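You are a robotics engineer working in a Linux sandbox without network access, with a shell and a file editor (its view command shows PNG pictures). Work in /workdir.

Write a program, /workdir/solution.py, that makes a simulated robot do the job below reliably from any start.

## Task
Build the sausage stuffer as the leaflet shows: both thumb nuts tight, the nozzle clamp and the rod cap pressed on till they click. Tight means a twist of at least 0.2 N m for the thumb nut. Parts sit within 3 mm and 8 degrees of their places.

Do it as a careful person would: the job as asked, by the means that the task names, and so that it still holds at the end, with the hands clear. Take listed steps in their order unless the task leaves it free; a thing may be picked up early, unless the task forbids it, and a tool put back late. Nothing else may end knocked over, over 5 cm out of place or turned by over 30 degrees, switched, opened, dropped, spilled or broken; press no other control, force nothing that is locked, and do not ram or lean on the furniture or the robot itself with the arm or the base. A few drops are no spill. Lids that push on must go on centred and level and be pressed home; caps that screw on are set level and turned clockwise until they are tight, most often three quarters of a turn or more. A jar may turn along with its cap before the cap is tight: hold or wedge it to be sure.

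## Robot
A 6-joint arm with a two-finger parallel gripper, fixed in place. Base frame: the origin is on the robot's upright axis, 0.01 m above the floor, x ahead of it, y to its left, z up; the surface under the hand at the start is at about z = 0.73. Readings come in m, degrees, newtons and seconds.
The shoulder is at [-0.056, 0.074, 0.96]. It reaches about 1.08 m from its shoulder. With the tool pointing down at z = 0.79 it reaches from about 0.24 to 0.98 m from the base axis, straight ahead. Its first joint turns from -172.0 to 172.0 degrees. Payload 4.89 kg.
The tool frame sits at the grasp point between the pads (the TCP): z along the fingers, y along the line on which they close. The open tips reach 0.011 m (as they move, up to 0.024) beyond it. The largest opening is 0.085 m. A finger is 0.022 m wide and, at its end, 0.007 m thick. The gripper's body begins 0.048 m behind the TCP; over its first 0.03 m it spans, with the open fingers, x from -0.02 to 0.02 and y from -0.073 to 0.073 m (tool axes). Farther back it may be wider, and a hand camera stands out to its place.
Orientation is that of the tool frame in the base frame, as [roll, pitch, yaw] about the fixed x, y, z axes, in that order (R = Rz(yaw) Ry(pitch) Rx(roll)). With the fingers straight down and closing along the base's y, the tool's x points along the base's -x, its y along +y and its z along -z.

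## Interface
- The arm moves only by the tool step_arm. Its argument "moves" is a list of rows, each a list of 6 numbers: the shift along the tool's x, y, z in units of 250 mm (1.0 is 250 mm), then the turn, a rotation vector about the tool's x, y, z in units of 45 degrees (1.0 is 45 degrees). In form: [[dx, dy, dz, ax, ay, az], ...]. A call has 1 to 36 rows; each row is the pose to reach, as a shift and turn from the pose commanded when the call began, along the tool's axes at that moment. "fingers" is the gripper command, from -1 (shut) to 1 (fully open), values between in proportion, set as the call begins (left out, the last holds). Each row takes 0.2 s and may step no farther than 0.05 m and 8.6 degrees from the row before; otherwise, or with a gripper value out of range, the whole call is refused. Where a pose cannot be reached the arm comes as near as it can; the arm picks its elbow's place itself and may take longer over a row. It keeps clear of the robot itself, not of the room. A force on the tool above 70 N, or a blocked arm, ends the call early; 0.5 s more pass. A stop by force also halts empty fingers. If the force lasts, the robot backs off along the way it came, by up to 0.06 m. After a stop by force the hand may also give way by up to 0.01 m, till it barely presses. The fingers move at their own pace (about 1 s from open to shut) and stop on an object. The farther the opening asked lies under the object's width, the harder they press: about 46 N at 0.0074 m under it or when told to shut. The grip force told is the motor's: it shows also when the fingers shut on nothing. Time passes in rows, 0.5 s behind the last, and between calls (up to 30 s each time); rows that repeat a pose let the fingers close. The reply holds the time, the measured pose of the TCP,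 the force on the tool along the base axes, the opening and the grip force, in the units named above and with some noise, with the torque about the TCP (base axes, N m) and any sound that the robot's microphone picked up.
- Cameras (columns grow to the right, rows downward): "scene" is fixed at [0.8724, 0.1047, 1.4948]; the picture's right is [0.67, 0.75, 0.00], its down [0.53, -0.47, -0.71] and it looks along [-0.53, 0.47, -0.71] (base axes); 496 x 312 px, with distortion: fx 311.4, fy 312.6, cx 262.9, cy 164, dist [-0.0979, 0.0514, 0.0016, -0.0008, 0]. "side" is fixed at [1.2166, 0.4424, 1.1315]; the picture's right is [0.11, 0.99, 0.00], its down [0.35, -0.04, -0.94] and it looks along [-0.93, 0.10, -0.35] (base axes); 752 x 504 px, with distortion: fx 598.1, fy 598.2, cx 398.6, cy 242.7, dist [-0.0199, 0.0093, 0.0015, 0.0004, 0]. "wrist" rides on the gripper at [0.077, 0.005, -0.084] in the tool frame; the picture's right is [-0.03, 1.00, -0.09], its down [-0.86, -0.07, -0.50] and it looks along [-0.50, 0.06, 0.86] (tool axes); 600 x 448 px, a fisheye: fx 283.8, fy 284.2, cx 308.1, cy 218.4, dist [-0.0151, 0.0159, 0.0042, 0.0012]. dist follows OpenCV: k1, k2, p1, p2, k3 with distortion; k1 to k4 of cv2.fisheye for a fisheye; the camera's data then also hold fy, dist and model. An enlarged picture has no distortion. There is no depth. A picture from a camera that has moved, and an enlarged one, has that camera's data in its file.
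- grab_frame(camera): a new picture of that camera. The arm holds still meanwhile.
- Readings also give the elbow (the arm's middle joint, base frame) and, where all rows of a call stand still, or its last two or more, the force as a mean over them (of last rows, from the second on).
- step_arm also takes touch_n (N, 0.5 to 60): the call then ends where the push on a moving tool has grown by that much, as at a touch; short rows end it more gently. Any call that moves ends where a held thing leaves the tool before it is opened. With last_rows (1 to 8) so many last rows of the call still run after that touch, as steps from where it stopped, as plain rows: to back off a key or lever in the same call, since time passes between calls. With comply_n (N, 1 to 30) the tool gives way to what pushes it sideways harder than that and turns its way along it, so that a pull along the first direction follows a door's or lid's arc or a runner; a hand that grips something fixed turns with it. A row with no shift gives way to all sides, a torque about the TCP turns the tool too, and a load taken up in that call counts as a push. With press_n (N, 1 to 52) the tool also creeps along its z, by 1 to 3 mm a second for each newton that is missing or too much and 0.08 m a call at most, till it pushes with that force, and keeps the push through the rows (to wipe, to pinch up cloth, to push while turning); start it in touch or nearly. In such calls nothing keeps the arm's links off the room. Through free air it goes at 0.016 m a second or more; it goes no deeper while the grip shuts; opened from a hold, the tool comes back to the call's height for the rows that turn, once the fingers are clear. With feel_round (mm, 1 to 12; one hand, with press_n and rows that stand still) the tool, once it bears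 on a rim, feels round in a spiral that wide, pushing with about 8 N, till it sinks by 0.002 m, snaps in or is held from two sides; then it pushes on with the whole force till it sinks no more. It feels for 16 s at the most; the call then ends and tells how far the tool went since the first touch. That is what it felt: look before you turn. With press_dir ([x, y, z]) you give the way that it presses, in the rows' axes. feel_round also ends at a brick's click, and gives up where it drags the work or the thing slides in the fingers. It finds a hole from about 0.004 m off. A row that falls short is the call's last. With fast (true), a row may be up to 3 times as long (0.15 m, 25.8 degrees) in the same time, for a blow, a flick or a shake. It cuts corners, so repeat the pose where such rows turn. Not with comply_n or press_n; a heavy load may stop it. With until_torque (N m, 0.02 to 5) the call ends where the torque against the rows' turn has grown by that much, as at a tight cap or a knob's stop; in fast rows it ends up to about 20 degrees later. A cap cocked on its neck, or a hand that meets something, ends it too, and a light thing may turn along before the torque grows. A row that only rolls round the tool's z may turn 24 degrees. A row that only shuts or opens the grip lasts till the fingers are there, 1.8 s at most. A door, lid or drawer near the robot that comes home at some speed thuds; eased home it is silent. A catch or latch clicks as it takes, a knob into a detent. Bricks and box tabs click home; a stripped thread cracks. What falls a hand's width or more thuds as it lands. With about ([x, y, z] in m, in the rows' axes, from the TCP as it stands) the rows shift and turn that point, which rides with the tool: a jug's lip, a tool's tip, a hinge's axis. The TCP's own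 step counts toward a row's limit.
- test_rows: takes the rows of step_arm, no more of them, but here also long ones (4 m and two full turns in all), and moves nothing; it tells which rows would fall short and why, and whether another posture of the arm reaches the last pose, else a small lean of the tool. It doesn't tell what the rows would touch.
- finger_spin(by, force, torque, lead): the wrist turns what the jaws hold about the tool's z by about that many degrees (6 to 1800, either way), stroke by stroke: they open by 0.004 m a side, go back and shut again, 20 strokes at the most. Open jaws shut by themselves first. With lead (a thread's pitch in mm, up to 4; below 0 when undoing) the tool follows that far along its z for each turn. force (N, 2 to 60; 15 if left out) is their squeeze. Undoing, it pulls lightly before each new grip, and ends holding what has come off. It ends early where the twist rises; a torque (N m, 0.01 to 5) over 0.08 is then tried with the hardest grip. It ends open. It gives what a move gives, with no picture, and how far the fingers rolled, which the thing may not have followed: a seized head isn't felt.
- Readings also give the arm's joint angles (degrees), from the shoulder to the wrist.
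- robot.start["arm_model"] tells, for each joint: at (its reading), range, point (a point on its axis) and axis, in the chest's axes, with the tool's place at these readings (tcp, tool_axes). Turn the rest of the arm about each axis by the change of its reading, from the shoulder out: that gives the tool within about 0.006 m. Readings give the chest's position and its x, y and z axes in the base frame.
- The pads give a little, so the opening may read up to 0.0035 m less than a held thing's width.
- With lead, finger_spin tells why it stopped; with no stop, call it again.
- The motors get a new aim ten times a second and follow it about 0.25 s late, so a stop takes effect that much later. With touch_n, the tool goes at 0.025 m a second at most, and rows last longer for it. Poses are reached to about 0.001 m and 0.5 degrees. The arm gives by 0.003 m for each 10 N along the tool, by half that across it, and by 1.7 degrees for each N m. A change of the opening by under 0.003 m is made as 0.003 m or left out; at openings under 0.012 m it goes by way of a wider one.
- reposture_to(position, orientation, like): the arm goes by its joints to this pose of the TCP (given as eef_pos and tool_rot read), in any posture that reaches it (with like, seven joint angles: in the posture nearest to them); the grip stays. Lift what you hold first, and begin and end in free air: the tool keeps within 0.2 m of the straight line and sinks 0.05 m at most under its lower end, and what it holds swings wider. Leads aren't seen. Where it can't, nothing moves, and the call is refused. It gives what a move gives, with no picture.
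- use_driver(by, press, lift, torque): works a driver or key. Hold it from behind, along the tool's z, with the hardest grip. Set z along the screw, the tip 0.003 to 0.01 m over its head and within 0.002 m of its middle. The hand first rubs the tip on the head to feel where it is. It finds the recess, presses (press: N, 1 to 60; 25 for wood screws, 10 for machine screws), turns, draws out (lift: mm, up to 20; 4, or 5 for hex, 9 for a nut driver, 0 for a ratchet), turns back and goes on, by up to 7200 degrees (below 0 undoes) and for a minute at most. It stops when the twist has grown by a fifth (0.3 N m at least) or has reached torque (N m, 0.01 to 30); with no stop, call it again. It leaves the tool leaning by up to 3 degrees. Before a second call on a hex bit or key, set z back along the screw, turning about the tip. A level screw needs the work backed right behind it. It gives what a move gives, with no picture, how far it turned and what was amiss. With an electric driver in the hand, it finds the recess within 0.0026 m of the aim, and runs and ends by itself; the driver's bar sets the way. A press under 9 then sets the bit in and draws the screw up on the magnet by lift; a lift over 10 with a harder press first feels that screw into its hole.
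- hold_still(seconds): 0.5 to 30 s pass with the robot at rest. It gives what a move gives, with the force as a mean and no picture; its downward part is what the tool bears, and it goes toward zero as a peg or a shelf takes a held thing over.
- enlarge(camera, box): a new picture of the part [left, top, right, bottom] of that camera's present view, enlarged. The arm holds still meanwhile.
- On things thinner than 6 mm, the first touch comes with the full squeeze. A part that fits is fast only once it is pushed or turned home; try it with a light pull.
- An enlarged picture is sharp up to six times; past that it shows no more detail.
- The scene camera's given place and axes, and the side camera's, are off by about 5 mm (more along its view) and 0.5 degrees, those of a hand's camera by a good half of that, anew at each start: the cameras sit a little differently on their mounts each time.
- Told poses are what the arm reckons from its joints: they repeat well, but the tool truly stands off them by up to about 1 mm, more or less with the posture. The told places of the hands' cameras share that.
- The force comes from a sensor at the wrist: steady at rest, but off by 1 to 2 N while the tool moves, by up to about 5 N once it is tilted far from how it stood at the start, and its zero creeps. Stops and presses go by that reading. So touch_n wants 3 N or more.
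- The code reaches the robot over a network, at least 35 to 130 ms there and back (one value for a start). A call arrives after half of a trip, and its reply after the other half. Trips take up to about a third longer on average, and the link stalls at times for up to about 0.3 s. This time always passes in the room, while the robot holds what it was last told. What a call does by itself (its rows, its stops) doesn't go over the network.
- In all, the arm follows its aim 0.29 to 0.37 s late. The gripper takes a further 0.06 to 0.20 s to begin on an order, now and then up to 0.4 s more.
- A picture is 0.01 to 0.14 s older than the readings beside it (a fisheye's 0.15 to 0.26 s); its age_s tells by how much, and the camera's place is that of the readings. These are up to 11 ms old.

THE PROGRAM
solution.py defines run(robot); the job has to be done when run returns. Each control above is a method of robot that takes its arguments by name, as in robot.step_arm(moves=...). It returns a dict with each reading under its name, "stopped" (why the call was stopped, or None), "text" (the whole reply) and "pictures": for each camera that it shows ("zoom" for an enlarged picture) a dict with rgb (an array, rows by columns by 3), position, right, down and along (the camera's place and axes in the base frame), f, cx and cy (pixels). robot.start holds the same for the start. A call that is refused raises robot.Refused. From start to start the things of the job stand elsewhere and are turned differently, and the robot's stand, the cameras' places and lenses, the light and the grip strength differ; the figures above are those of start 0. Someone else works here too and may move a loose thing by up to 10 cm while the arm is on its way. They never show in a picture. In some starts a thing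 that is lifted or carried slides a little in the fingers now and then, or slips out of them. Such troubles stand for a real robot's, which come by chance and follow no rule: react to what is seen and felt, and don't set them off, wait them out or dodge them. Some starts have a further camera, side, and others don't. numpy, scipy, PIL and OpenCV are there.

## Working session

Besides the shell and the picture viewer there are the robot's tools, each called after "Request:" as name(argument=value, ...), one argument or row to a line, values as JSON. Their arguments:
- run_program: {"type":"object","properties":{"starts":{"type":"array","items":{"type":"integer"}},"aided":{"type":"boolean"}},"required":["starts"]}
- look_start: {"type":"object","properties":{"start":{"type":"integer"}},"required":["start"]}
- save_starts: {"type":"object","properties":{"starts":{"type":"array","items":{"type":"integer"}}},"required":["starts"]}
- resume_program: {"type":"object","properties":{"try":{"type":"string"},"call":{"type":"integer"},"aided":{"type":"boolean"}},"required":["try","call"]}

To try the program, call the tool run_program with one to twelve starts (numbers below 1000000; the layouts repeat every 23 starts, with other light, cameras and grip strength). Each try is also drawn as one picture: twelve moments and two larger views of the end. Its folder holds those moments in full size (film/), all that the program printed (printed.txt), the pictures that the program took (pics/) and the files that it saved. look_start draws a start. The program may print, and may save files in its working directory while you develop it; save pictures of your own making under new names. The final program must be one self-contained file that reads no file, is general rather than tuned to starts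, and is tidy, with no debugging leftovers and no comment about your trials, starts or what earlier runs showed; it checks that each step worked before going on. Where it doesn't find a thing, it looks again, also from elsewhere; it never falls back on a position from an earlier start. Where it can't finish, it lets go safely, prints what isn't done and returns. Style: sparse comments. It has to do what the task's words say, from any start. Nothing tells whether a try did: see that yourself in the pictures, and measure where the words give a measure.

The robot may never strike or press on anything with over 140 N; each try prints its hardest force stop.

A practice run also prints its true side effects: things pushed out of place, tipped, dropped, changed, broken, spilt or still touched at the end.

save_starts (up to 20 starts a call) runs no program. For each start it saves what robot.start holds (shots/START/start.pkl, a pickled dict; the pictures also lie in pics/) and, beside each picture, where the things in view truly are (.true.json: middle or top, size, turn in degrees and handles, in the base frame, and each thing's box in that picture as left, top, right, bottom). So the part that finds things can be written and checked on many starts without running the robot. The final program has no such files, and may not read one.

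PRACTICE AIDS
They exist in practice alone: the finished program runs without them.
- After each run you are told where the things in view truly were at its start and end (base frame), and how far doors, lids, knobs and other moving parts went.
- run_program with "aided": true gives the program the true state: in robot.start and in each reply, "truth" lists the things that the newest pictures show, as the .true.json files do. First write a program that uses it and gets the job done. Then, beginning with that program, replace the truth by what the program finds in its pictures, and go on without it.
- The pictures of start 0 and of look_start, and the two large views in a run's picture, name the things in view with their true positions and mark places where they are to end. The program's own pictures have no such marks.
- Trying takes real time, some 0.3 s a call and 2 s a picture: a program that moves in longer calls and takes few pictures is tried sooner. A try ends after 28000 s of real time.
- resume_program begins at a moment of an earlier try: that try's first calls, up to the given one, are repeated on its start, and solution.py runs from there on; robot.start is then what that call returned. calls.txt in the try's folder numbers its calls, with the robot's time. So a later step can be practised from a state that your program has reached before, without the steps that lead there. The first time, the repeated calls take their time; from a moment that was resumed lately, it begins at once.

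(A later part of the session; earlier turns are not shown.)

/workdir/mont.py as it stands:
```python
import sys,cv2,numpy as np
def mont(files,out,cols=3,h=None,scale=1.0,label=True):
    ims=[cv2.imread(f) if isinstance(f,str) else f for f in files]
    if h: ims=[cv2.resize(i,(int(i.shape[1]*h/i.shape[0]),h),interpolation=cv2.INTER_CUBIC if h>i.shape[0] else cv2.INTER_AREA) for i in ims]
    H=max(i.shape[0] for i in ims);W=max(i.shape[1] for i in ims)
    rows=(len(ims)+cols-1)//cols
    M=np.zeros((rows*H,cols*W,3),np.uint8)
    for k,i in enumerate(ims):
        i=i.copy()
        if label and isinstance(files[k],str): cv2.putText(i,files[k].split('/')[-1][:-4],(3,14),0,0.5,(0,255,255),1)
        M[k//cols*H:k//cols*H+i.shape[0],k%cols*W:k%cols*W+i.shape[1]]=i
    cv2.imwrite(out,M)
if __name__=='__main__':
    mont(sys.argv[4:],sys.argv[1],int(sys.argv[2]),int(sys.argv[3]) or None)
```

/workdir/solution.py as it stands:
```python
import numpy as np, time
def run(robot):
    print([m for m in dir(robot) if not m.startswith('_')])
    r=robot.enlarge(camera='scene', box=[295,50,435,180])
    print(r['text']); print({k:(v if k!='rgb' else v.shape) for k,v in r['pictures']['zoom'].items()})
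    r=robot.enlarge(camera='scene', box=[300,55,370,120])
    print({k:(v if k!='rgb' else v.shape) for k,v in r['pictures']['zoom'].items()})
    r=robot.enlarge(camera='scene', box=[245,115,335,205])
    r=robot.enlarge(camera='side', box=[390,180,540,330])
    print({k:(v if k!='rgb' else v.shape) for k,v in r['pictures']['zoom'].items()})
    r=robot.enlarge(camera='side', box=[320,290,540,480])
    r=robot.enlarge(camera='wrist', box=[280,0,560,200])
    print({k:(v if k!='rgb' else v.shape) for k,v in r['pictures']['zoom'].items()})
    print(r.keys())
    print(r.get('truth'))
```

View /workdir/v/a.png

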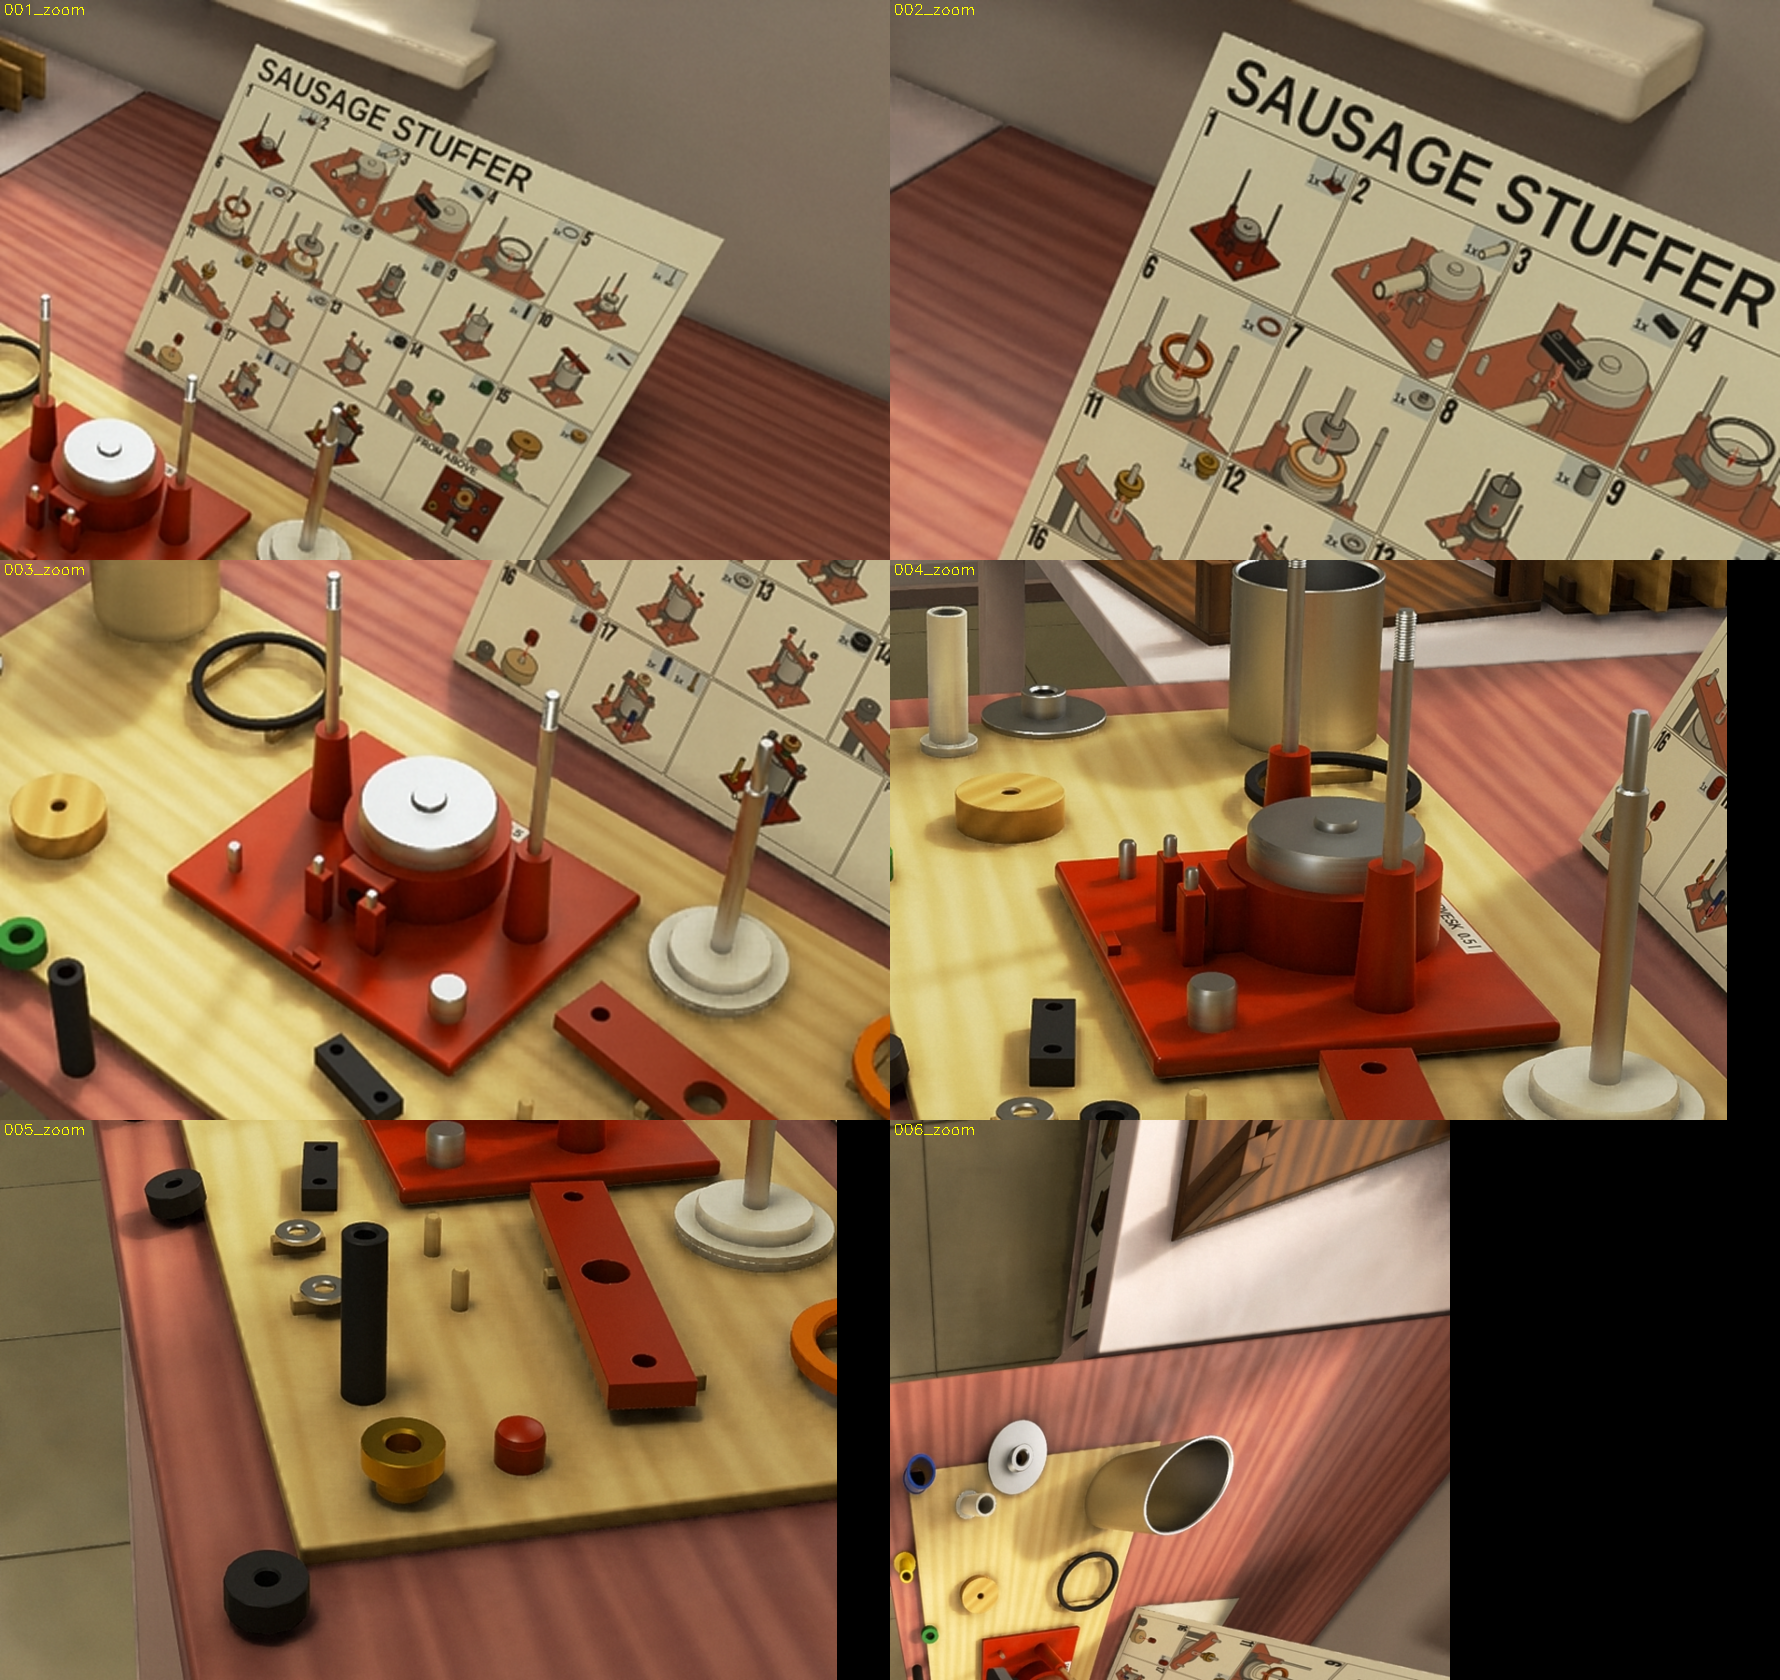

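```bash
cd /workdir
cat > ex_base.py <<'EOF'
import numpy as np, time, cv2, pickle
from scipy.spatial.transform import Rotation as Rot
def Rdown(yaw, tilt=0.0):
    # yaw: direction (deg) in which the camera looks (= -tool x); tilt>0: tool z leans that way
    return Rot.from_euler('z',yaw,degrees=True).as_matrix() @ Rot.from_euler('y',-tilt,degrees=True).as_matrix() @ np.diag([-1.,1,-1])
class Arm:
    def __init__(s,robot):
        s.r=robot; s.last=robot.start; s.sync()
    def meas(s):
        return np.array(s.last['eef_pos'],float), Rot.from_euler('xyz',s.last['tool_rot'],degrees=True).as_matrix()
    def sync(s): s.p,s.R=s.meas()
    def go(s,p=None,R=None,step=0.045,ang=8.0,hold=0,**kw):
        p=s.p if p is None else np.array(p,float); R=s.R if R is None else R
        while True:
            d=s.R.T@(p-s.p); rv=Rot.from_matrix(s.R.T@R).as_rotvec(degrees=True)
            n=max(1,int(np.ceil(max(np.linalg.norm(d)/step,np.linalg.norm(rv)/ang))))
            m=min(n,36-hold)
            rows=[list(np.r_[d*k/n/0.25,rv*k/n/45]) for k in range(1,m+1)]
            rows+= [rows[-1]]*hold
            s.last=s.r.step_arm(moves=rows,**kw)
            if s.last['stopped']:
                print('STOP',s.last['stopped']); s.sync(); return s.last
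            s.p=s.p+s.R@d*m/n; s.R=s.R@Rot.from_rotvec(rv*m/n,degrees=True).as_matrix()
            if m==n: return s.last
def proj(c,P):
    P=np.atleast_2d(P)-np.array(c['position'])
    x,y,z=P@np.array(c['right']),P@np.array(c['down']),P@np.array(c['along'])
    fy=c.get('fy',c['f'])
    if c.get('model')=='fisheye':
        r=np.hypot(x,y)+1e-12; t=np.arctan2(r,z); k=c['dist']
        td=t*(1+k[0]*t**2+k[1]*t**4+k[2]*t**6+k[3]*t**8); u,v=x/r*td,y/r*td
    elif c.get('model')=='radial':
        a,b=x/z,y/z; r2=a*a+b*b; k=c['dist']; g=1+k[0]*r2+k[1]*r2**2+k[4]*r2**3
        u=a*g+2*k[2]*a*b+k[3]*(r2+2*a*a); v=b*g+k[2]*(r2+2*b*b)+2*k[3]*a*b
    else: u,v=x/z,y/z
    return np.c_[c['f']*u+c['cx'],fy*v+c['cy']]
def wristcam(arm):
    st=arm.r.start; c=dict(st['pictures']['wrist']); 
    p0=np.array(st['eef_pos']); R0=Rot.from_euler('xyz',st['tool_rot'],degrees=True).as_matrix()
    p,R=arm.meas(); T=R@R0.T
    c['position']=p+T@(np.array(c['position'])-p0)
    for k in('right','down','along'): c[k]=T@np.array(c[k])
    return c
def zoom(arm,cam,P,rad):
    c=wristcam(arm) if cam=='wrist' else arm.r.start['pictures'][cam]
    u=proj(c,P)[0]; h=c['f']*rad/np.linalg.norm(np.array(P)-c['position'])
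    H,W=c['rgb'].shape[:2]
    box=[int(max(0,u[0]-h)),int(max(0,u[1]-h)),int(min(W,u[0]+h)),int(min(H,u[1]+h))]
    try: return arm.r.enlarge(camera=cam,box=box)['pictures']['zoom']
    except Exception as e: print('zoom refused',box,e)
def lookat(arm,P,yaw,tilt,dist):
    R=Rdown(yaw,tilt); a=np.radians(15)
    d=R@np.array([-np.sin(a),0,np.cos(a)])
    arm.go(np.array(P)-d*dist-R@np.array([0.077,0.005,-0.084]),R,hold=2)
EOF
cat ex_base.py > solution.py; cat >> solution.py <<'EOF'
def run(robot):
    a=Arm(robot); t=time.time()
    r=a.go([0.3,0.55,1.03],Rdown(95,0)); print(r['text'],r.keys(),r['pictures'].keys(),time.time()-t)
    L=np.array([0.42,0.85,0.85])
    lookat(a,L,100,35,0.36); print(a.last['text'],time.time()-t)
    r=robot.grab_frame(camera='wrist'); print(r['text'],time.time()-t)
    for dx in(-0.1,0,0.1):
        for dz in (0.05,-0.05):
            zoom(a,'wrist',L+[dx,dz*0.7+dx*0.25,dz],0.08)
    print(time.time()-t)
    B=np.array([0.365,0.6,0.77])
    for yaw,tilt in ((95,-15),(95,30),(5,30),(185,30)):
        a.go([a.p[0],a.p[1],1.0])
        a.go(None,Rdown(yaw,0))
        lookat(a,B,yaw,tilt,0.33); print(a.last['eef_pos'],a.p,a.last['joint angles'])
        zoom(a,'wrist',B+[0,0.02,0.02],0.13)
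        zoom(a,'wrist',B+[0,-0.03,0],0.045)
    print(time.time()-t)
EOF
```

```text
(no output)
```

Request:
run_program(
  starts=[0],
)

```text
start 0: the program ran to its end; ended at 30 s after 29 calls; force stops 0; side effects: none; picture: runs/003_start0/film.png
truly, at the start (base frame, m): barrel gasket middle [0.197, 0.692, 0.749], turned 5.0 degrees; stuffer piston middle [0.521, 0.718, 0.816], turned 50.0 degrees; piston seal middle [0.64, 0.73, 0.75], turned 5.0 degrees; piston disc middle [0.048, 0.563, 0.747], turned -92.0 degrees; steel barrel middle [0.085, 0.701, 0.784], turned -52.0 degrees; spacer sleeve middle [0.63, 0.523, 0.774], turned 62.0 degrees; spacer sleeve middle [0.341, 0.436, 0.766], turned -27.0 degrees; stuffer yoke middle [0.579, 0.632, 0.752], turned 178.0 degrees; guide bush middle [0.691, 0.529, 0.749], turned 176.0 degrees; steel washer middle [0.514, 0.508, 0.748], turned 5.0 degrees; steel washer middle [0.565, 0.514, 0.748], turned -168.0 degrees; rubber buffer middle [0.267, 0.458, 0.745], turned 6.0 degrees; palm grip middle [0.206, 0.53, 0.747], turned 137.0 degrees; white nozzle middle [0.092, 0.508, 0.777], turned 75.0 degrees; yellow nozzle middle [0.16, 0.426, 0.768], turned -14.0 degrees; blue nozzle middle [0.064, 0.445, 0.777], turned -3.0 degrees
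truly, at the end (base frame, m): barrel gasket middle [0.197, 0.692, 0.749], turned 5.0 degrees; stuffer piston middle [0.521, 0.718, 0.816], turned 50.0 degrees; piston seal middle [0.64, 0.73, 0.75], turned 5.0 degrees; piston disc middle [0.048, 0.563, 0.747], turned -92.0 degrees; steel barrel middle [0.085, 0.701, 0.784], turned -52.0 degrees; spacer sleeve middle [0.63, 0.523, 0.774], turned 62.0 degrees; spacer sleeve middle [0.341, 0.436, 0.766], turned -27.0 degrees; stuffer yoke middle [0.579, 0.632, 0.752], turned 178.0 degrees; guide bush middle [0.691, 0.529, 0.749], turned 176.0 degrees; steel washer middle [0.514, 0.508, 0.748], turned 5.0 degrees; steel washer middle [0.565, 0.514, 0.748], turned -168.0 degrees; rubber buffer middle [0.267, 0.458, 0.745], turned 6.0 degrees; palm grip middle [0.206, 0.53, 0.747], turned 137.0 degrees; white nozzle middle [0.092, 0.508, 0.777], turned 75.0 degrees; yellow nozzle middle [0.16, 0.426, 0.768], turned -14.0 degrees; blue nozzle middle [0.064, 0.445, 0.777], turned -3.0 degrees
clock: 3.1
eef_pos: [0.3004, 0.5498, 1.0296]
tool_rot: [179.8, 0.0, -84.9]
contact_force: [-0.8, 0.0, -0.4]
wrist_torque: [0.0, -0.11, 0.0]
gripper_width: 0.0852
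grasp_force: 0.0
joint angles: [53.4, 14.5, 0.0, 90.2, 104.6, 89.9, -41.7]
elbow: [0.1181, 0.0889, 1.372]
joints allow a turn about the tool's z of: [210.0, -130.0]
chest position: [0.0002, 0.0001, 0.9601]
chest axes: [[1.0, 0.0, 0.0], [0.0, 1.0, 0.0], [0.0, 0.0, 1.0]] dict_keys(['stopped', 'text', 'clock', 'eef_pos', 'tool_rot', 'contact_force', 'wrist_torque', 'gripper_width', 'grasp_force', 'joint angles', 'elbow', "joints allow a turn about the tool's z of", 'chest position', 'chest axes', 'pictures']) dict_keys([]) 1.757429599761963
clock: 5.3
eef_pos: [0.4537, 0.6885, 1.0564]
tool_rot: [179.7, 35.1, -80.1]
contact_force: [0.6, 0.0, -0.5]
mean force: [0.75, 0.72, 0.18]
wrist_torque: [-0.02, 0.08, 0.04]
gripper_width: 0.0852
grasp_force: 0.1
joint angles: [41.6, 29.5, 0.0, 76.7, 126.2, 60.6, -53.1]
elbow: [0.2121, 0.1439, 1.33]
joints allow a turn about the tool's z of: [220.0, -120.0]
chest position: [0.0002, 0.0001, 0.9601]
chest axes: [[1.0, 0.0, 0.0], [0.0, 1.0, 0.0], [0.0, 0.0, 1.0]] 2.9311723709106445
taken 3.9546711444854736
7.327488899230957
[0.3658, 0.6526, 0.9989] [0.36539349 0.65287097 0.99893316] [57.3, 40.3, 0.0, 54.2, 82.6, 99.1, -36.6]
[0.3811, 0.4761, 0.9691] [0.38084592 0.47624887 0.9690991 ] [31.2, 6.9, 0.0, 118.6, 139.9, 63.7, -60.3]
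[0.2408, 0.584, 0.969] [0.24124887 0.58415408 0.9690991 ] [70.5, 18.0, 0.0, 104.1, 135.6, 116.9, 62.3]
[0.4887, 0.6153, 0.9686] [0.48875113 0.61584592 0.9690991 ] [39.5, 53.3, 0.0, 35.7, 63.3, 73.7, -149.1]
27.094317197799683
```

```bash
cd /workdir; ls runs/003_start0/pics/*.png; python3 mont.py v/a.png 3 0 runs/003_start0/pics/00[2-7]_zoom.png; python3 mont.py v/b.png 3 0 runs/003_start0/pics/00[8-9]_zoom.png runs/003_start0/pics/01*_zoom.png runs/003_start0/pics/001_wrist.png
```

```text
runs/003_start0/pics/000_scene.png
runs/003_start0/pics/000_side.png
runs/003_start0/pics/000_wrist.png
runs/003_start0/pics/004_wrist.png
runs/003_start0/pics/005_zoom.png
runs/003_start0/pics/006_zoom.png
runs/003_start0/pics/007_zoom.png
runs/003_start0/pics/008_zoom.png
runs/003_start0/pics/009_zoom.png
runs/003_start0/pics/010_zoom.png
runs/003_start0/pics/015_zoom.png
runs/003_start0/pics/016_zoom.png
runs/003_start0/pics/020_zoom.png
runs/003_start0/pics/021_zoom.png
runs/003_start0/pics/027_zoom.png
runs/003_start0/pics/028_zoom.png
runs/003_start0/pics/033_zoom.png
runs/003_start0/pics/034_zoom.png[ WARN:0@0.065] global loadsave.cpp:275 findDecoder imread_('runs/003_start0/pics/001_wrist.png'): can't open/read file: check file path/integrity
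Traceback (most recent call last):
  File "/workdir/mont.py", line 14, in <module>
    mont(sys.argv[4:],sys.argv[1],int(sys.argv[2]),int(sys.argv[3]) or None)
    ~~~~^^^^^^^^^^^^^^^^^^^^^^^^^^^^^^^^^^^^^^^^^^^^^^^^^^^^^^^^^^^^^^^^^^^^
  File "/workdir/mont.py", line 5, in mont
    H=max(i.shape[0] for i in ims);W=max(i.shape[1] for i in ims)
  File "/workdir/mont.py", line 5, in <genexpr>
    H=max(i.shape[0] for i in ims);W=max(i.shape[1] for i in ims)
          ^^^^^^^
AttributeError: 'NoneType' object has no attribute 'shape'
```

View /workdir/v/a.png

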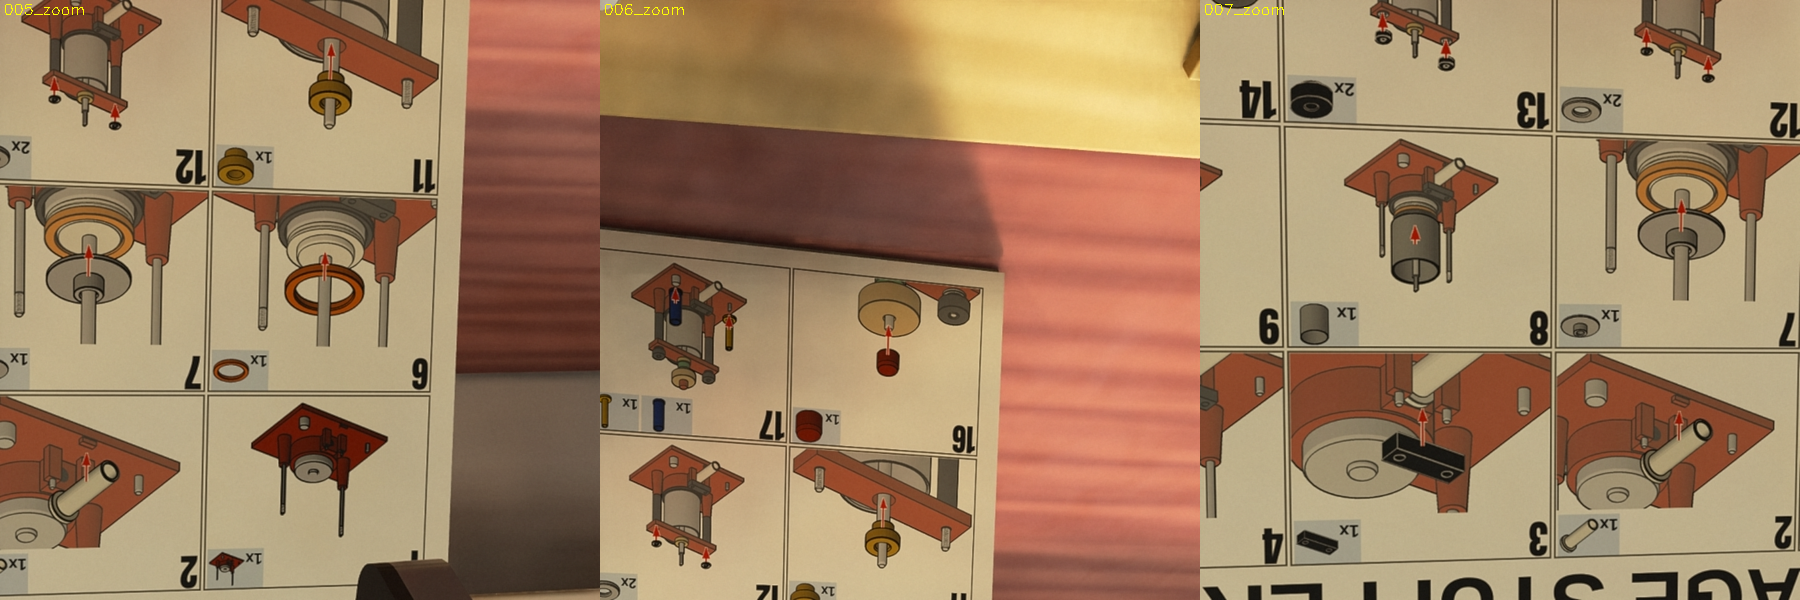

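View /workdir/v/b.png

```text
The path /workdir/v/b.png does not exist. Please provide a valid path.
```

```bash
cd /workdir; python3 -c "
from mont import *
import glob
f=sorted(glob.glob('runs/003_start0/pics/*zoom.png'))
R=lambda n:cv2.imread(n)[::-1,::-1].copy()
mont([R(n) for n in f[:6]],'v/a.png',3)
mont([R(n) for n in f[6:]+['runs/003_start0/pics/004_wrist.png']],'v/b.png',3)
"
```

```text
(no output)
```

View /workdir/v/a.png

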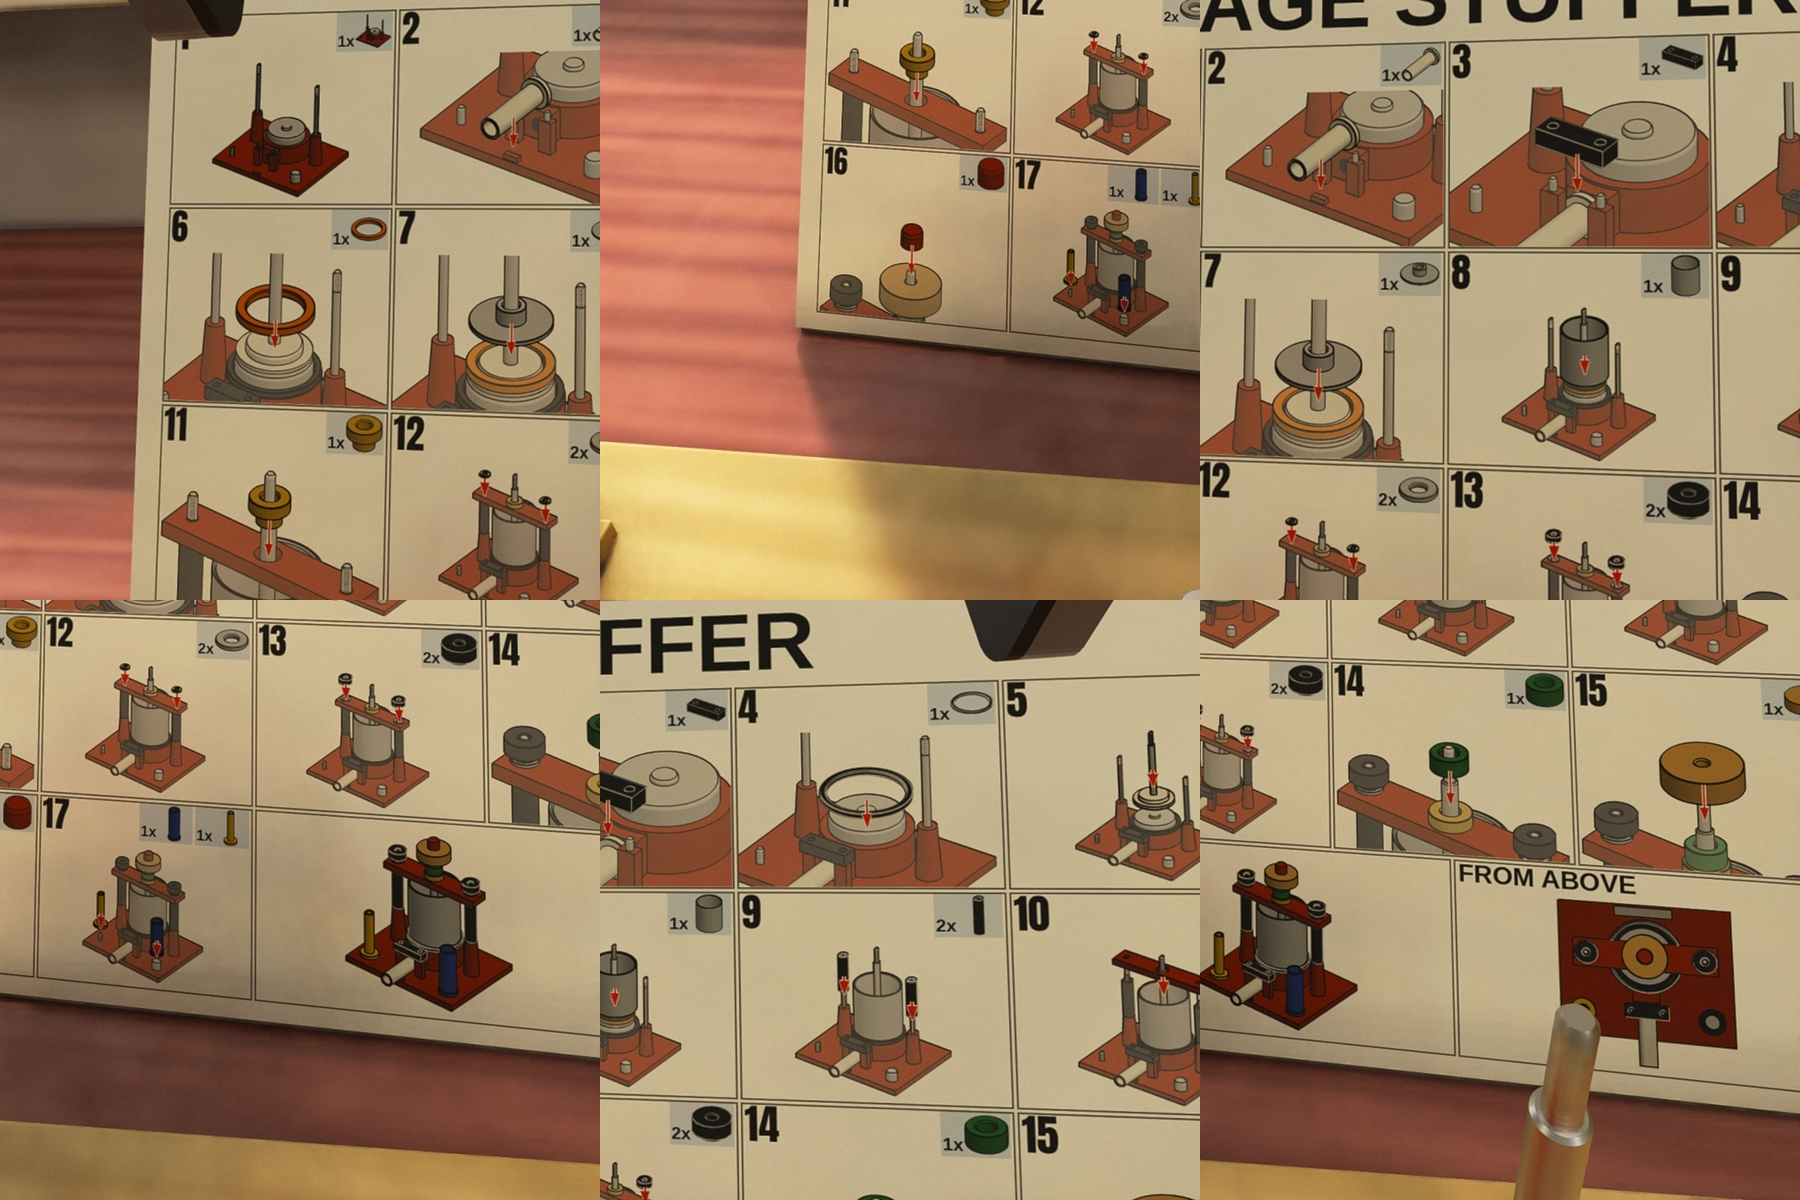

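View /workdir/v/b.png

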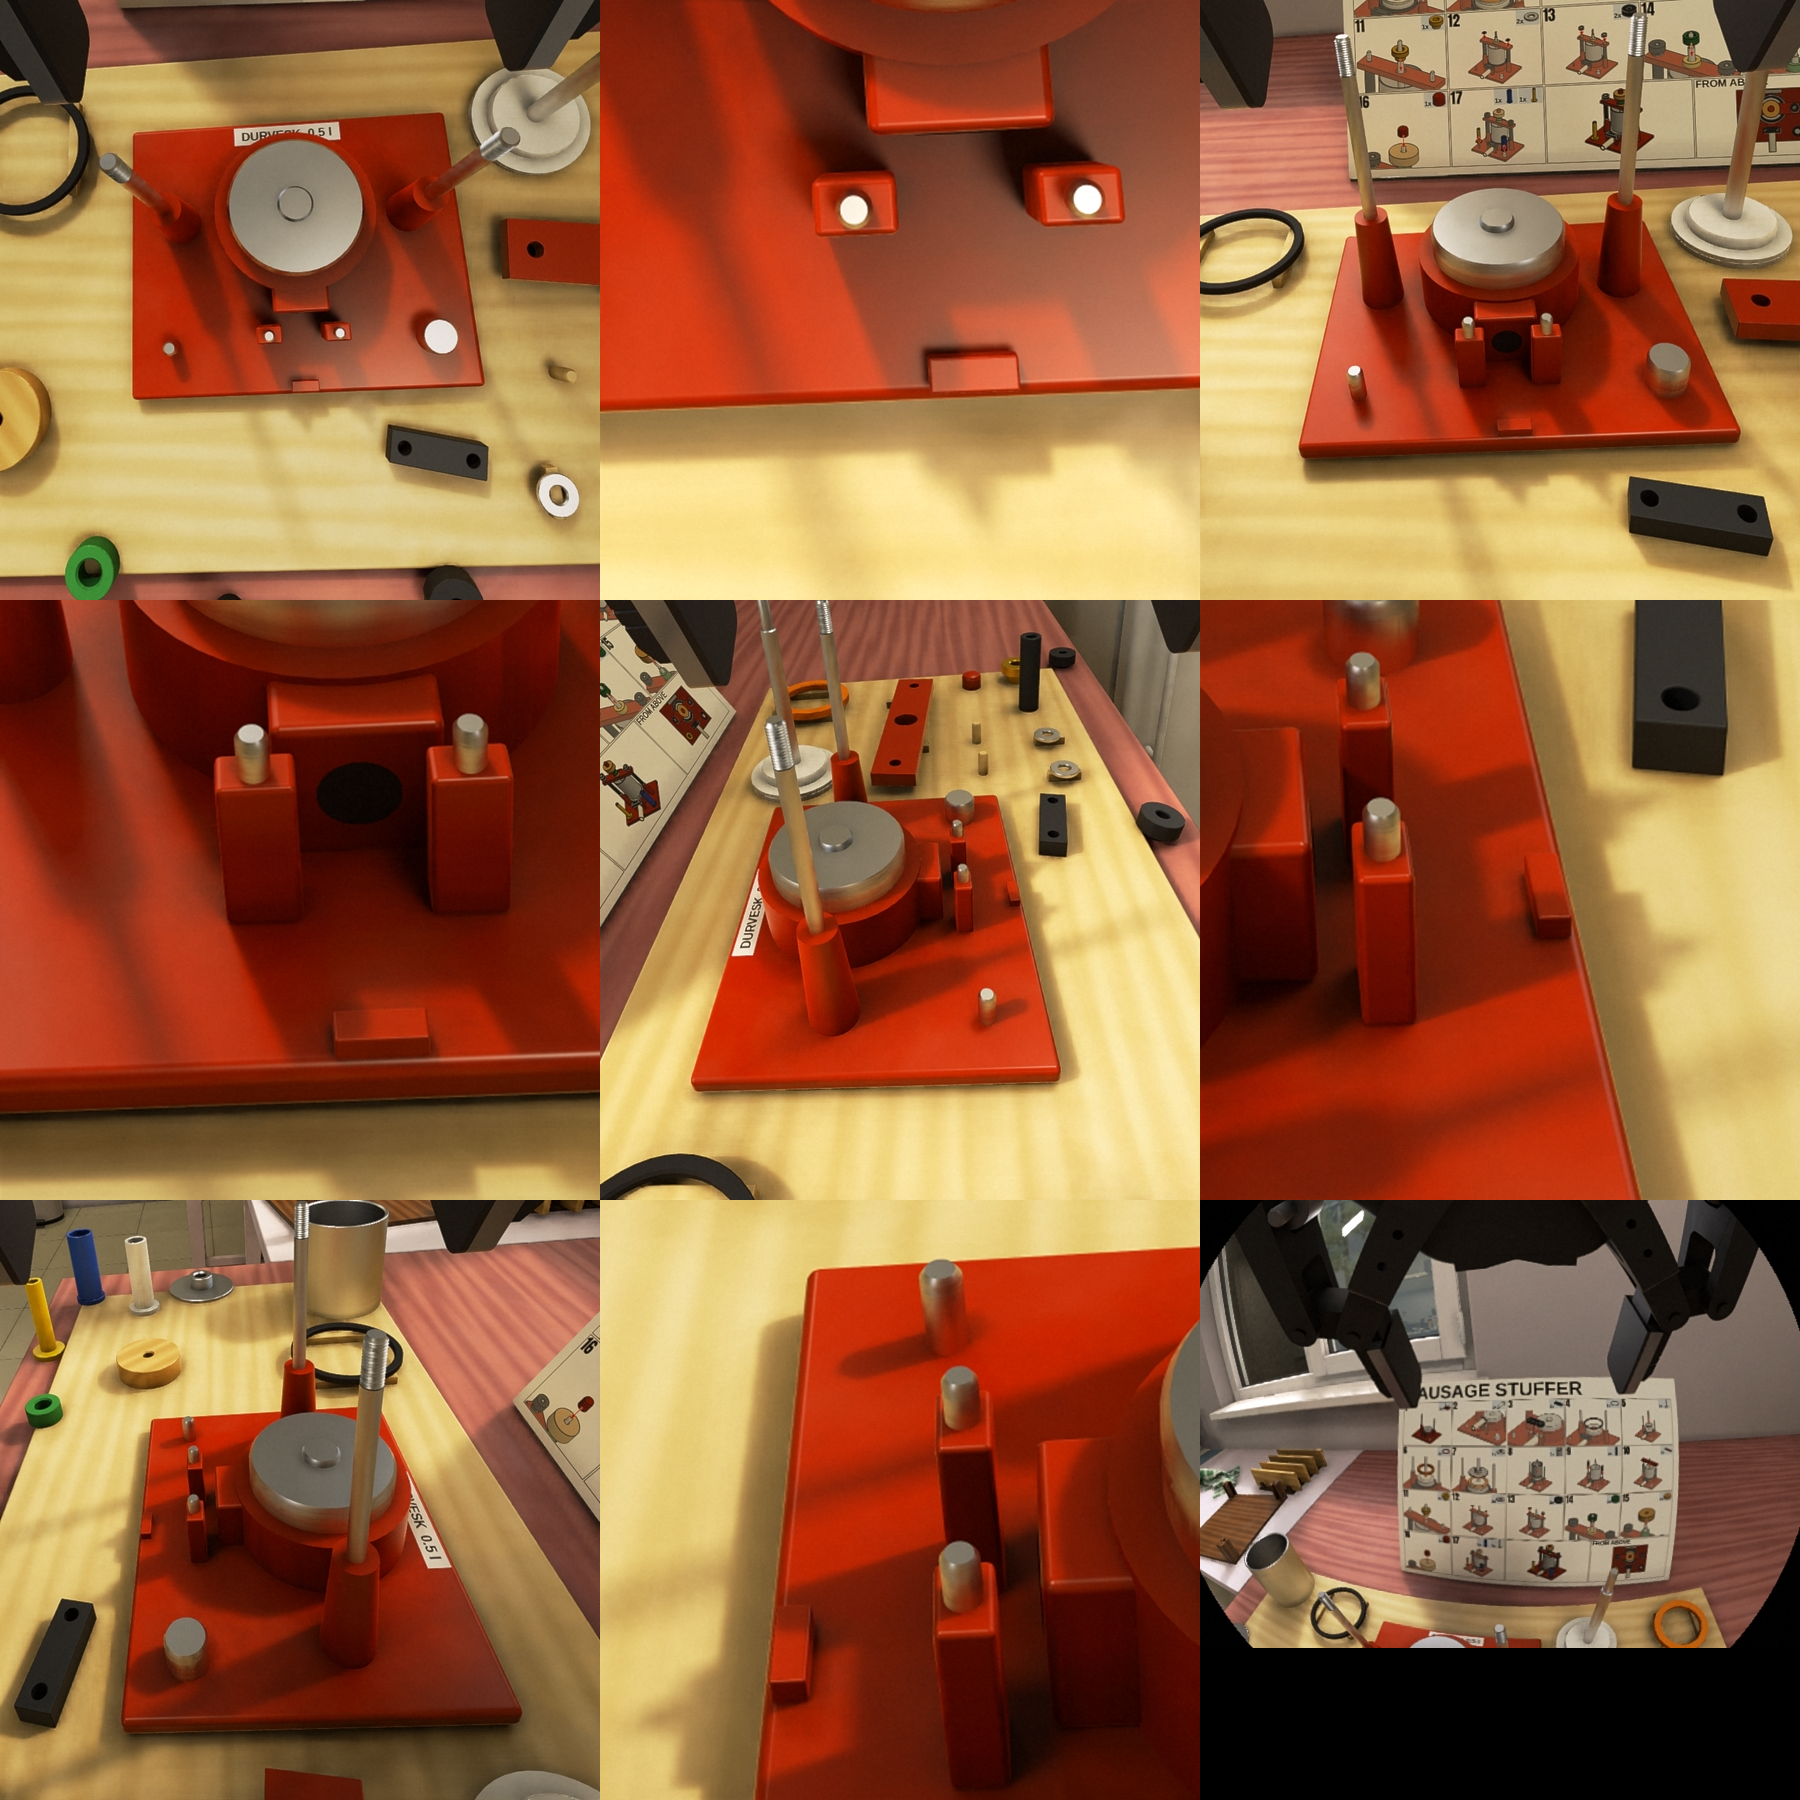

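Request:
save_starts(
  starts=[23,24,25,26,27,28,29,30,46,47,48,49,50,51,52,53],
)

```text
shots/23: start.pkl, pics/000_scene.true.json, pics/000_wrist.true.json, pics/000_side.true.json
shots/24: start.pkl, pics/000_scene.true.json, pics/000_wrist.true.json, pics/000_side.true.json
shots/25: start.pkl, pics/000_scene.true.json, pics/000_wrist.true.json, pics/000_side.true.json
shots/26: start.pkl, pics/000_scene.true.json, pics/000_wrist.true.json, pics/000_side.true.json
shots/27: start.pkl, pics/000_scene.true.json, pics/000_wrist.true.json, pics/000_side.true.json
shots/28: start.pkl, pics/000_scene.true.json, pics/000_wrist.true.json, pics/000_side.true.json
shots/29: start.pkl, pics/000_scene.true.json, pics/000_wrist.true.json, pics/000_side.true.json
shots/30: start.pkl, pics/000_scene.true.json, pics/000_wrist.true.json, pics/000_side.true.json
shots/46: start.pkl, pics/000_scene.true.json, pics/000_wrist.true.json, pics/000_side.true.json
shots/47: start.pkl, pics/000_scene.true.json, pics/000_wrist.true.json, pics/000_side.true.json
shots/48: start.pkl, pics/000_scene.true.json, pics/000_wrist.true.json, pics/000_side.true.json
shots/49: start.pkl, pics/000_scene.true.json, pics/000_wrist.true.json, pics/000_side.true.json
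shots/50: start.pkl, pics/000_scene.true.json, pics/000_wrist.true.json, pics/000_side.true.json
shots/51: start.pkl, pics/000_scene.true.json, pics/000_wrist.true.json, pics/000_side.true.json
shots/52: start.pkl, pics/000_scene.true.json, pics/000_wrist.true.json, pics/000_side.true.json
shots/53: start.pkl, pics/000_scene.true.json, pics/000_wrist.true.json, pics/000_side.true.json
```

```bash
cd /workdir; cat > truth.py <<'EOF'
import json,glob,pickle
def truth(s):
    out=[]
    for f in glob.glob(f'shots/{s}/pics/*.true.json'):
        for t in json.load(open(f))['things']:
            t=dict(t); t.pop('box',None)
            if t not in out: out.append(t)
    return sorted(out,key=lambda t:t['name'])
EOF
python3 -c "
from truth import *
import collections,os
S=sorted(int(x) for x in os.listdir('shots'))
sz=collections.defaultdict(collections.Counter)
for s in S:
    T=truth(s)
    st=pickle.load(open(f'shots/{s}/start.pkl','rb'))
    y=[t for t in T if 'yoke' in t['name']][0]; w=[t for t in T if 'white' in t['name']]
    print(s,len(T),list(st['pictures']),st['eef_pos'],y['centre'],y['yaw'],w and w[0]['centre'],min(t['foot_top_z'][0] for t in T),[ (t['name'],t['tilt']) for t in T if t.get('tilt')], st['pictures']['wrist']['f'],st['pictures']['wrist'].get('model'))
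    for t in T: sz[t['name']][tuple(t['size'])]+=1
for k,v in sz.items(): print(k,dict(v))
"
```

```text
0 16 ['scene', 'wrist', 'side'] [0.166, 0.415, 1.0083] [0.579, 0.632, 0.752] 178.0 [0.092, 0.508, 0.777] 0.73 [] 283.8 fisheye
1 16 ['scene', 'wrist', 'side'] [0.6024, 0.0664, 1.0214] [0.807, 0.452, 0.76] 18.0 [0.276, 0.33, 0.784] 0.736 [('steel barrel', 7)] 259.7 fisheye
2 16 ['scene', 'wrist', 'side'] [0.2986, 0.3355, 1.0569] [0.718, 0.523, 0.754] -156.0 [0.28, 0.406, 0.779] 0.732 [('piston disc', 12)] 273.5 fisheye
3 16 ['scene', 'wrist', 'side'] [0.3677, 0.3561, 1.1124] [0.721, 0.528, 0.769] -177.0 [0.293, 0.41, 0.795] 0.745 [('steel barrel', 7)] 264.8 fisheye
4 16 ['scene', 'wrist', 'side'] [0.406, 0.4267, 1.0481] [0.645, 0.679, 0.757] 5.0 [0.063, 0.612, 0.773] 0.733 [('palm grip', 12), ('steel barrel', 7)] 285.2 fisheye
5 16 ['scene', 'wrist', 'side'] [0.3107, 0.3624, 1.0443] [0.779, 0.484, 0.757] -174.0 [0.36, 0.324, 0.773] 0.732 [('rubber buffer', 24)] 267.1 fisheye
6 16 ['scene', 'wrist', 'side'] [0.0385, 0.4935, 1.0524] [0.755, 0.531, 0.756] -177.0 [0.32, 0.345, 0.772] 0.733 [('palm grip', 13), ('steel barrel', 8)] 285.6 fisheye
7 16 ['scene', 'wrist', 'side'] [0.1882, 0.4882, 1.0499] [0.839, 0.498, 0.757] 147.0 [0.374, 0.449, 0.785] 0.733 [('guide bush', 90), ('stuffer yoke', 4)] 291.1 fisheye
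23 16 ['scene', 'wrist', 'side'] [0.3335, 0.5437, 1.0487] [0.579, 0.632, 0.752] 178.0 [0.092, 0.508, 0.777] 0.73 [] 255.3 fisheye
24 16 ['scene', 'wrist', 'side'] [0.5362, 0.1622, 0.9992] [0.807, 0.452, 0.76] 18.0 [0.276, 0.33, 0.784] 0.736 [('steel barrel', 7)] 292.2 fisheye
25 16 ['scene', 'wrist', 'side'] [0.5378, 0.1542, 1.0431] [0.718, 0.523, 0.754] -156.0 [0.28, 0.406, 0.779] 0.732 [('piston disc', 12)] 262.0 fisheye
26 16 ['scene', 'wrist', 'side'] [0.3133, 0.4119, 1.093] [0.721, 0.528, 0.769] -177.0 [0.293, 0.41, 0.795] 0.745 [('steel barrel', 7)] 253.7 fisheye
27 16 ['scene', 'wrist', 'side'] [0.2014, 0.4934, 1.0575] [0.645, 0.679, 0.757] 5.0 [0.063, 0.612, 0.773] 0.733 [('palm grip', 12), ('steel barrel', 7)] 257.1 fisheye
28 16 ['scene', 'wrist', 'side'] [0.0393, 0.5601, 1.0487] [0.779, 0.483, 0.757] -174.0 [0.36, 0.323, 0.773] 0.732 [('rubber buffer', 24)] 259.0 fisheye
29 16 ['scene', 'wrist', 'side'] [0.4483, 0.1793, 1.0592] [0.755, 0.531, 0.756] -177.0 [0.32, 0.344, 0.772] 0.733 [('palm grip', 13), ('steel barrel', 8)] 298.8 fisheye
30 16 ['scene', 'wrist', 'side'] [0.5262, 0.2361, 1.08] [0.839, 0.498, 0.757] 147.0 [0.374, 0.449, 0.785] 0.728 [('guide bush', 62), ('stuffer yoke', 4)] 277.6 fisheye
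46 16 ['scene', 'wrist', 'side'] [-0.0428, 0.4558, 1.0086] [0.579, 0.632, 0.752] 178.0 [0.092, 0.508, 0.777] 0.73 [] 287.8 fisheye
47 16 ['scene', 'wrist', 'side'] [0.1837, 0.5984, 1.0815] [0.807, 0.452, 0.76] 18.0 [0.276, 0.33, 0.784] 0.736 [('steel barrel', 7)] 287.8 fisheye
48 16 ['scene', 'wrist', 'side'] [0.3342, 0.3975, 1.0673] [0.718, 0.523, 0.754] -156.0 [0.28, 0.406, 0.779] 0.732 [('piston disc', 12)] 263.1 fisheye
49 16 ['scene', 'wrist', 'side'] [0.2283, 0.5669, 1.0718] [0.721, 0.528, 0.769] -177.0 [0.293, 0.41, 0.795] 0.745 [('steel barrel', 7)] 278.6 fisheye
50 16 ['scene', 'wrist', 'side'] [-0.017, 0.4572, 1.0938] [0.645, 0.679, 0.757] 5.0 [0.063, 0.612, 0.773] 0.733 [('palm grip', 12), ('steel barrel', 8)] 283.7 fisheye
51 16 ['scene', 'wrist', 'side'] [0.1142, 0.6214, 0.9999] [0.779, 0.483, 0.757] -174.0 [0.36, 0.323, 0.773] 0.732 [('rubber buffer', 24)] 295.6 fisheye
52 16 ['scene', 'wrist', 'side'] [0.2451, 0.3794, 0.9989] [0.755, 0.531, 0.756] -177.0 [0.321, 0.344, 0.772] 0.733 [('palm grip', 13), ('steel barrel', 8)] 295.4 fisheye
53 16 ['scene', 'wrist', 'side'] [0.0656, 0.6118, 1.0356] [0.839, 0.498, 0.757] 147.0 [0.374, 0.449, 0.785] 0.733 [('guide bush', 90), ('stuffer yoke', 4)] 272.0 fisheye
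barrel gasket {(0.087, 0.087, 0.006): 3, (0.088, 0.088, 0.006): 9, (0.09, 0.09, 0.006): 6, (0.089, 0.089, 0.006): 3, (0.086, 0.086, 0.006): 3}
blue nozzle {(0.03, 0.03, 0.076): 6, (0.031, 0.031, 0.076): 3, (0.031, 0.031, 0.077): 6, (0.031, 0.031, 0.078): 6, (0.03, 0.03, 0.075): 3}
guide bush {(0.03, 0.03, 0.02): 9, (0.031, 0.031, 0.02): 12, (0.031, 0.031, 0.021): 3}
palm grip {(0.053, 0.053, 0.017): 9, (0.054, 0.054, 0.017): 6, (0.055, 0.055, 0.018): 6, (0.052, 0.052, 0.017): 3}
piston disc {(0.069, 0.069, 0.017): 3, (0.07, 0.07, 0.017): 9, (0.071, 0.071, 0.018): 6, (0.071, 0.071, 0.017): 3, (0.068, 0.068, 0.017): 3}
piston seal {(0.073, 0.073, 0.008): 9, (0.074, 0.074, 0.008): 6, (0.075, 0.075, 0.008): 6, (0.072, 0.072, 0.007): 3}
rubber buffer {(0.027, 0.027, 0.013): 12, (0.027, 0.027, 0.014): 9, (0.026, 0.026, 0.013): 3}
spacer sleeve {(0.018, 0.018, 0.071): 18, (0.018, 0.018, 0.072): 12, (0.019, 0.019, 0.073): 12, (0.018, 0.018, 0.07): 6}
steel barrel {(0.081, 0.081, 0.09): 3, (0.081, 0.081, 0.091): 6, (0.082, 0.082, 0.091): 3, (0.083, 0.083, 0.093): 6, (0.082, 0.082, 0.092): 3, (0.08, 0.08, 0.089): 3}
steel washer {(0.021, 0.021, 0.003): 48}
stuffer piston {(0.071, 0.071, 0.155): 3, (0.072, 0.072, 0.155): 6, (0.072, 0.072, 0.157): 3, (0.073, 0.073, 0.159): 6, (0.073, 0.073, 0.157): 3, (0.07, 0.07, 0.152): 3}
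stuffer yoke {(0.167, 0.034, 0.011): 3, (0.168, 0.034, 0.011): 6, (0.169, 0.035, 0.012): 3, (0.172, 0.035, 0.012): 6, (0.17, 0.035, 0.012): 3, (0.164, 0.034, 0.011): 3}
white nozzle {(0.03, 0.03, 0.076): 6, (0.031, 0.031, 0.076): 3, (0.031, 0.031, 0.077): 6, (0.031, 0.031, 0.078): 6, (0.03, 0.03, 0.075): 3}
yellow nozzle {(0.03, 0.03, 0.076): 6, (0.031, 0.031, 0.076): 3, (0.031, 0.031, 0.077): 6, (0.031, 0.031, 0.078): 6, (0.03, 0.03, 0.075): 3}
```

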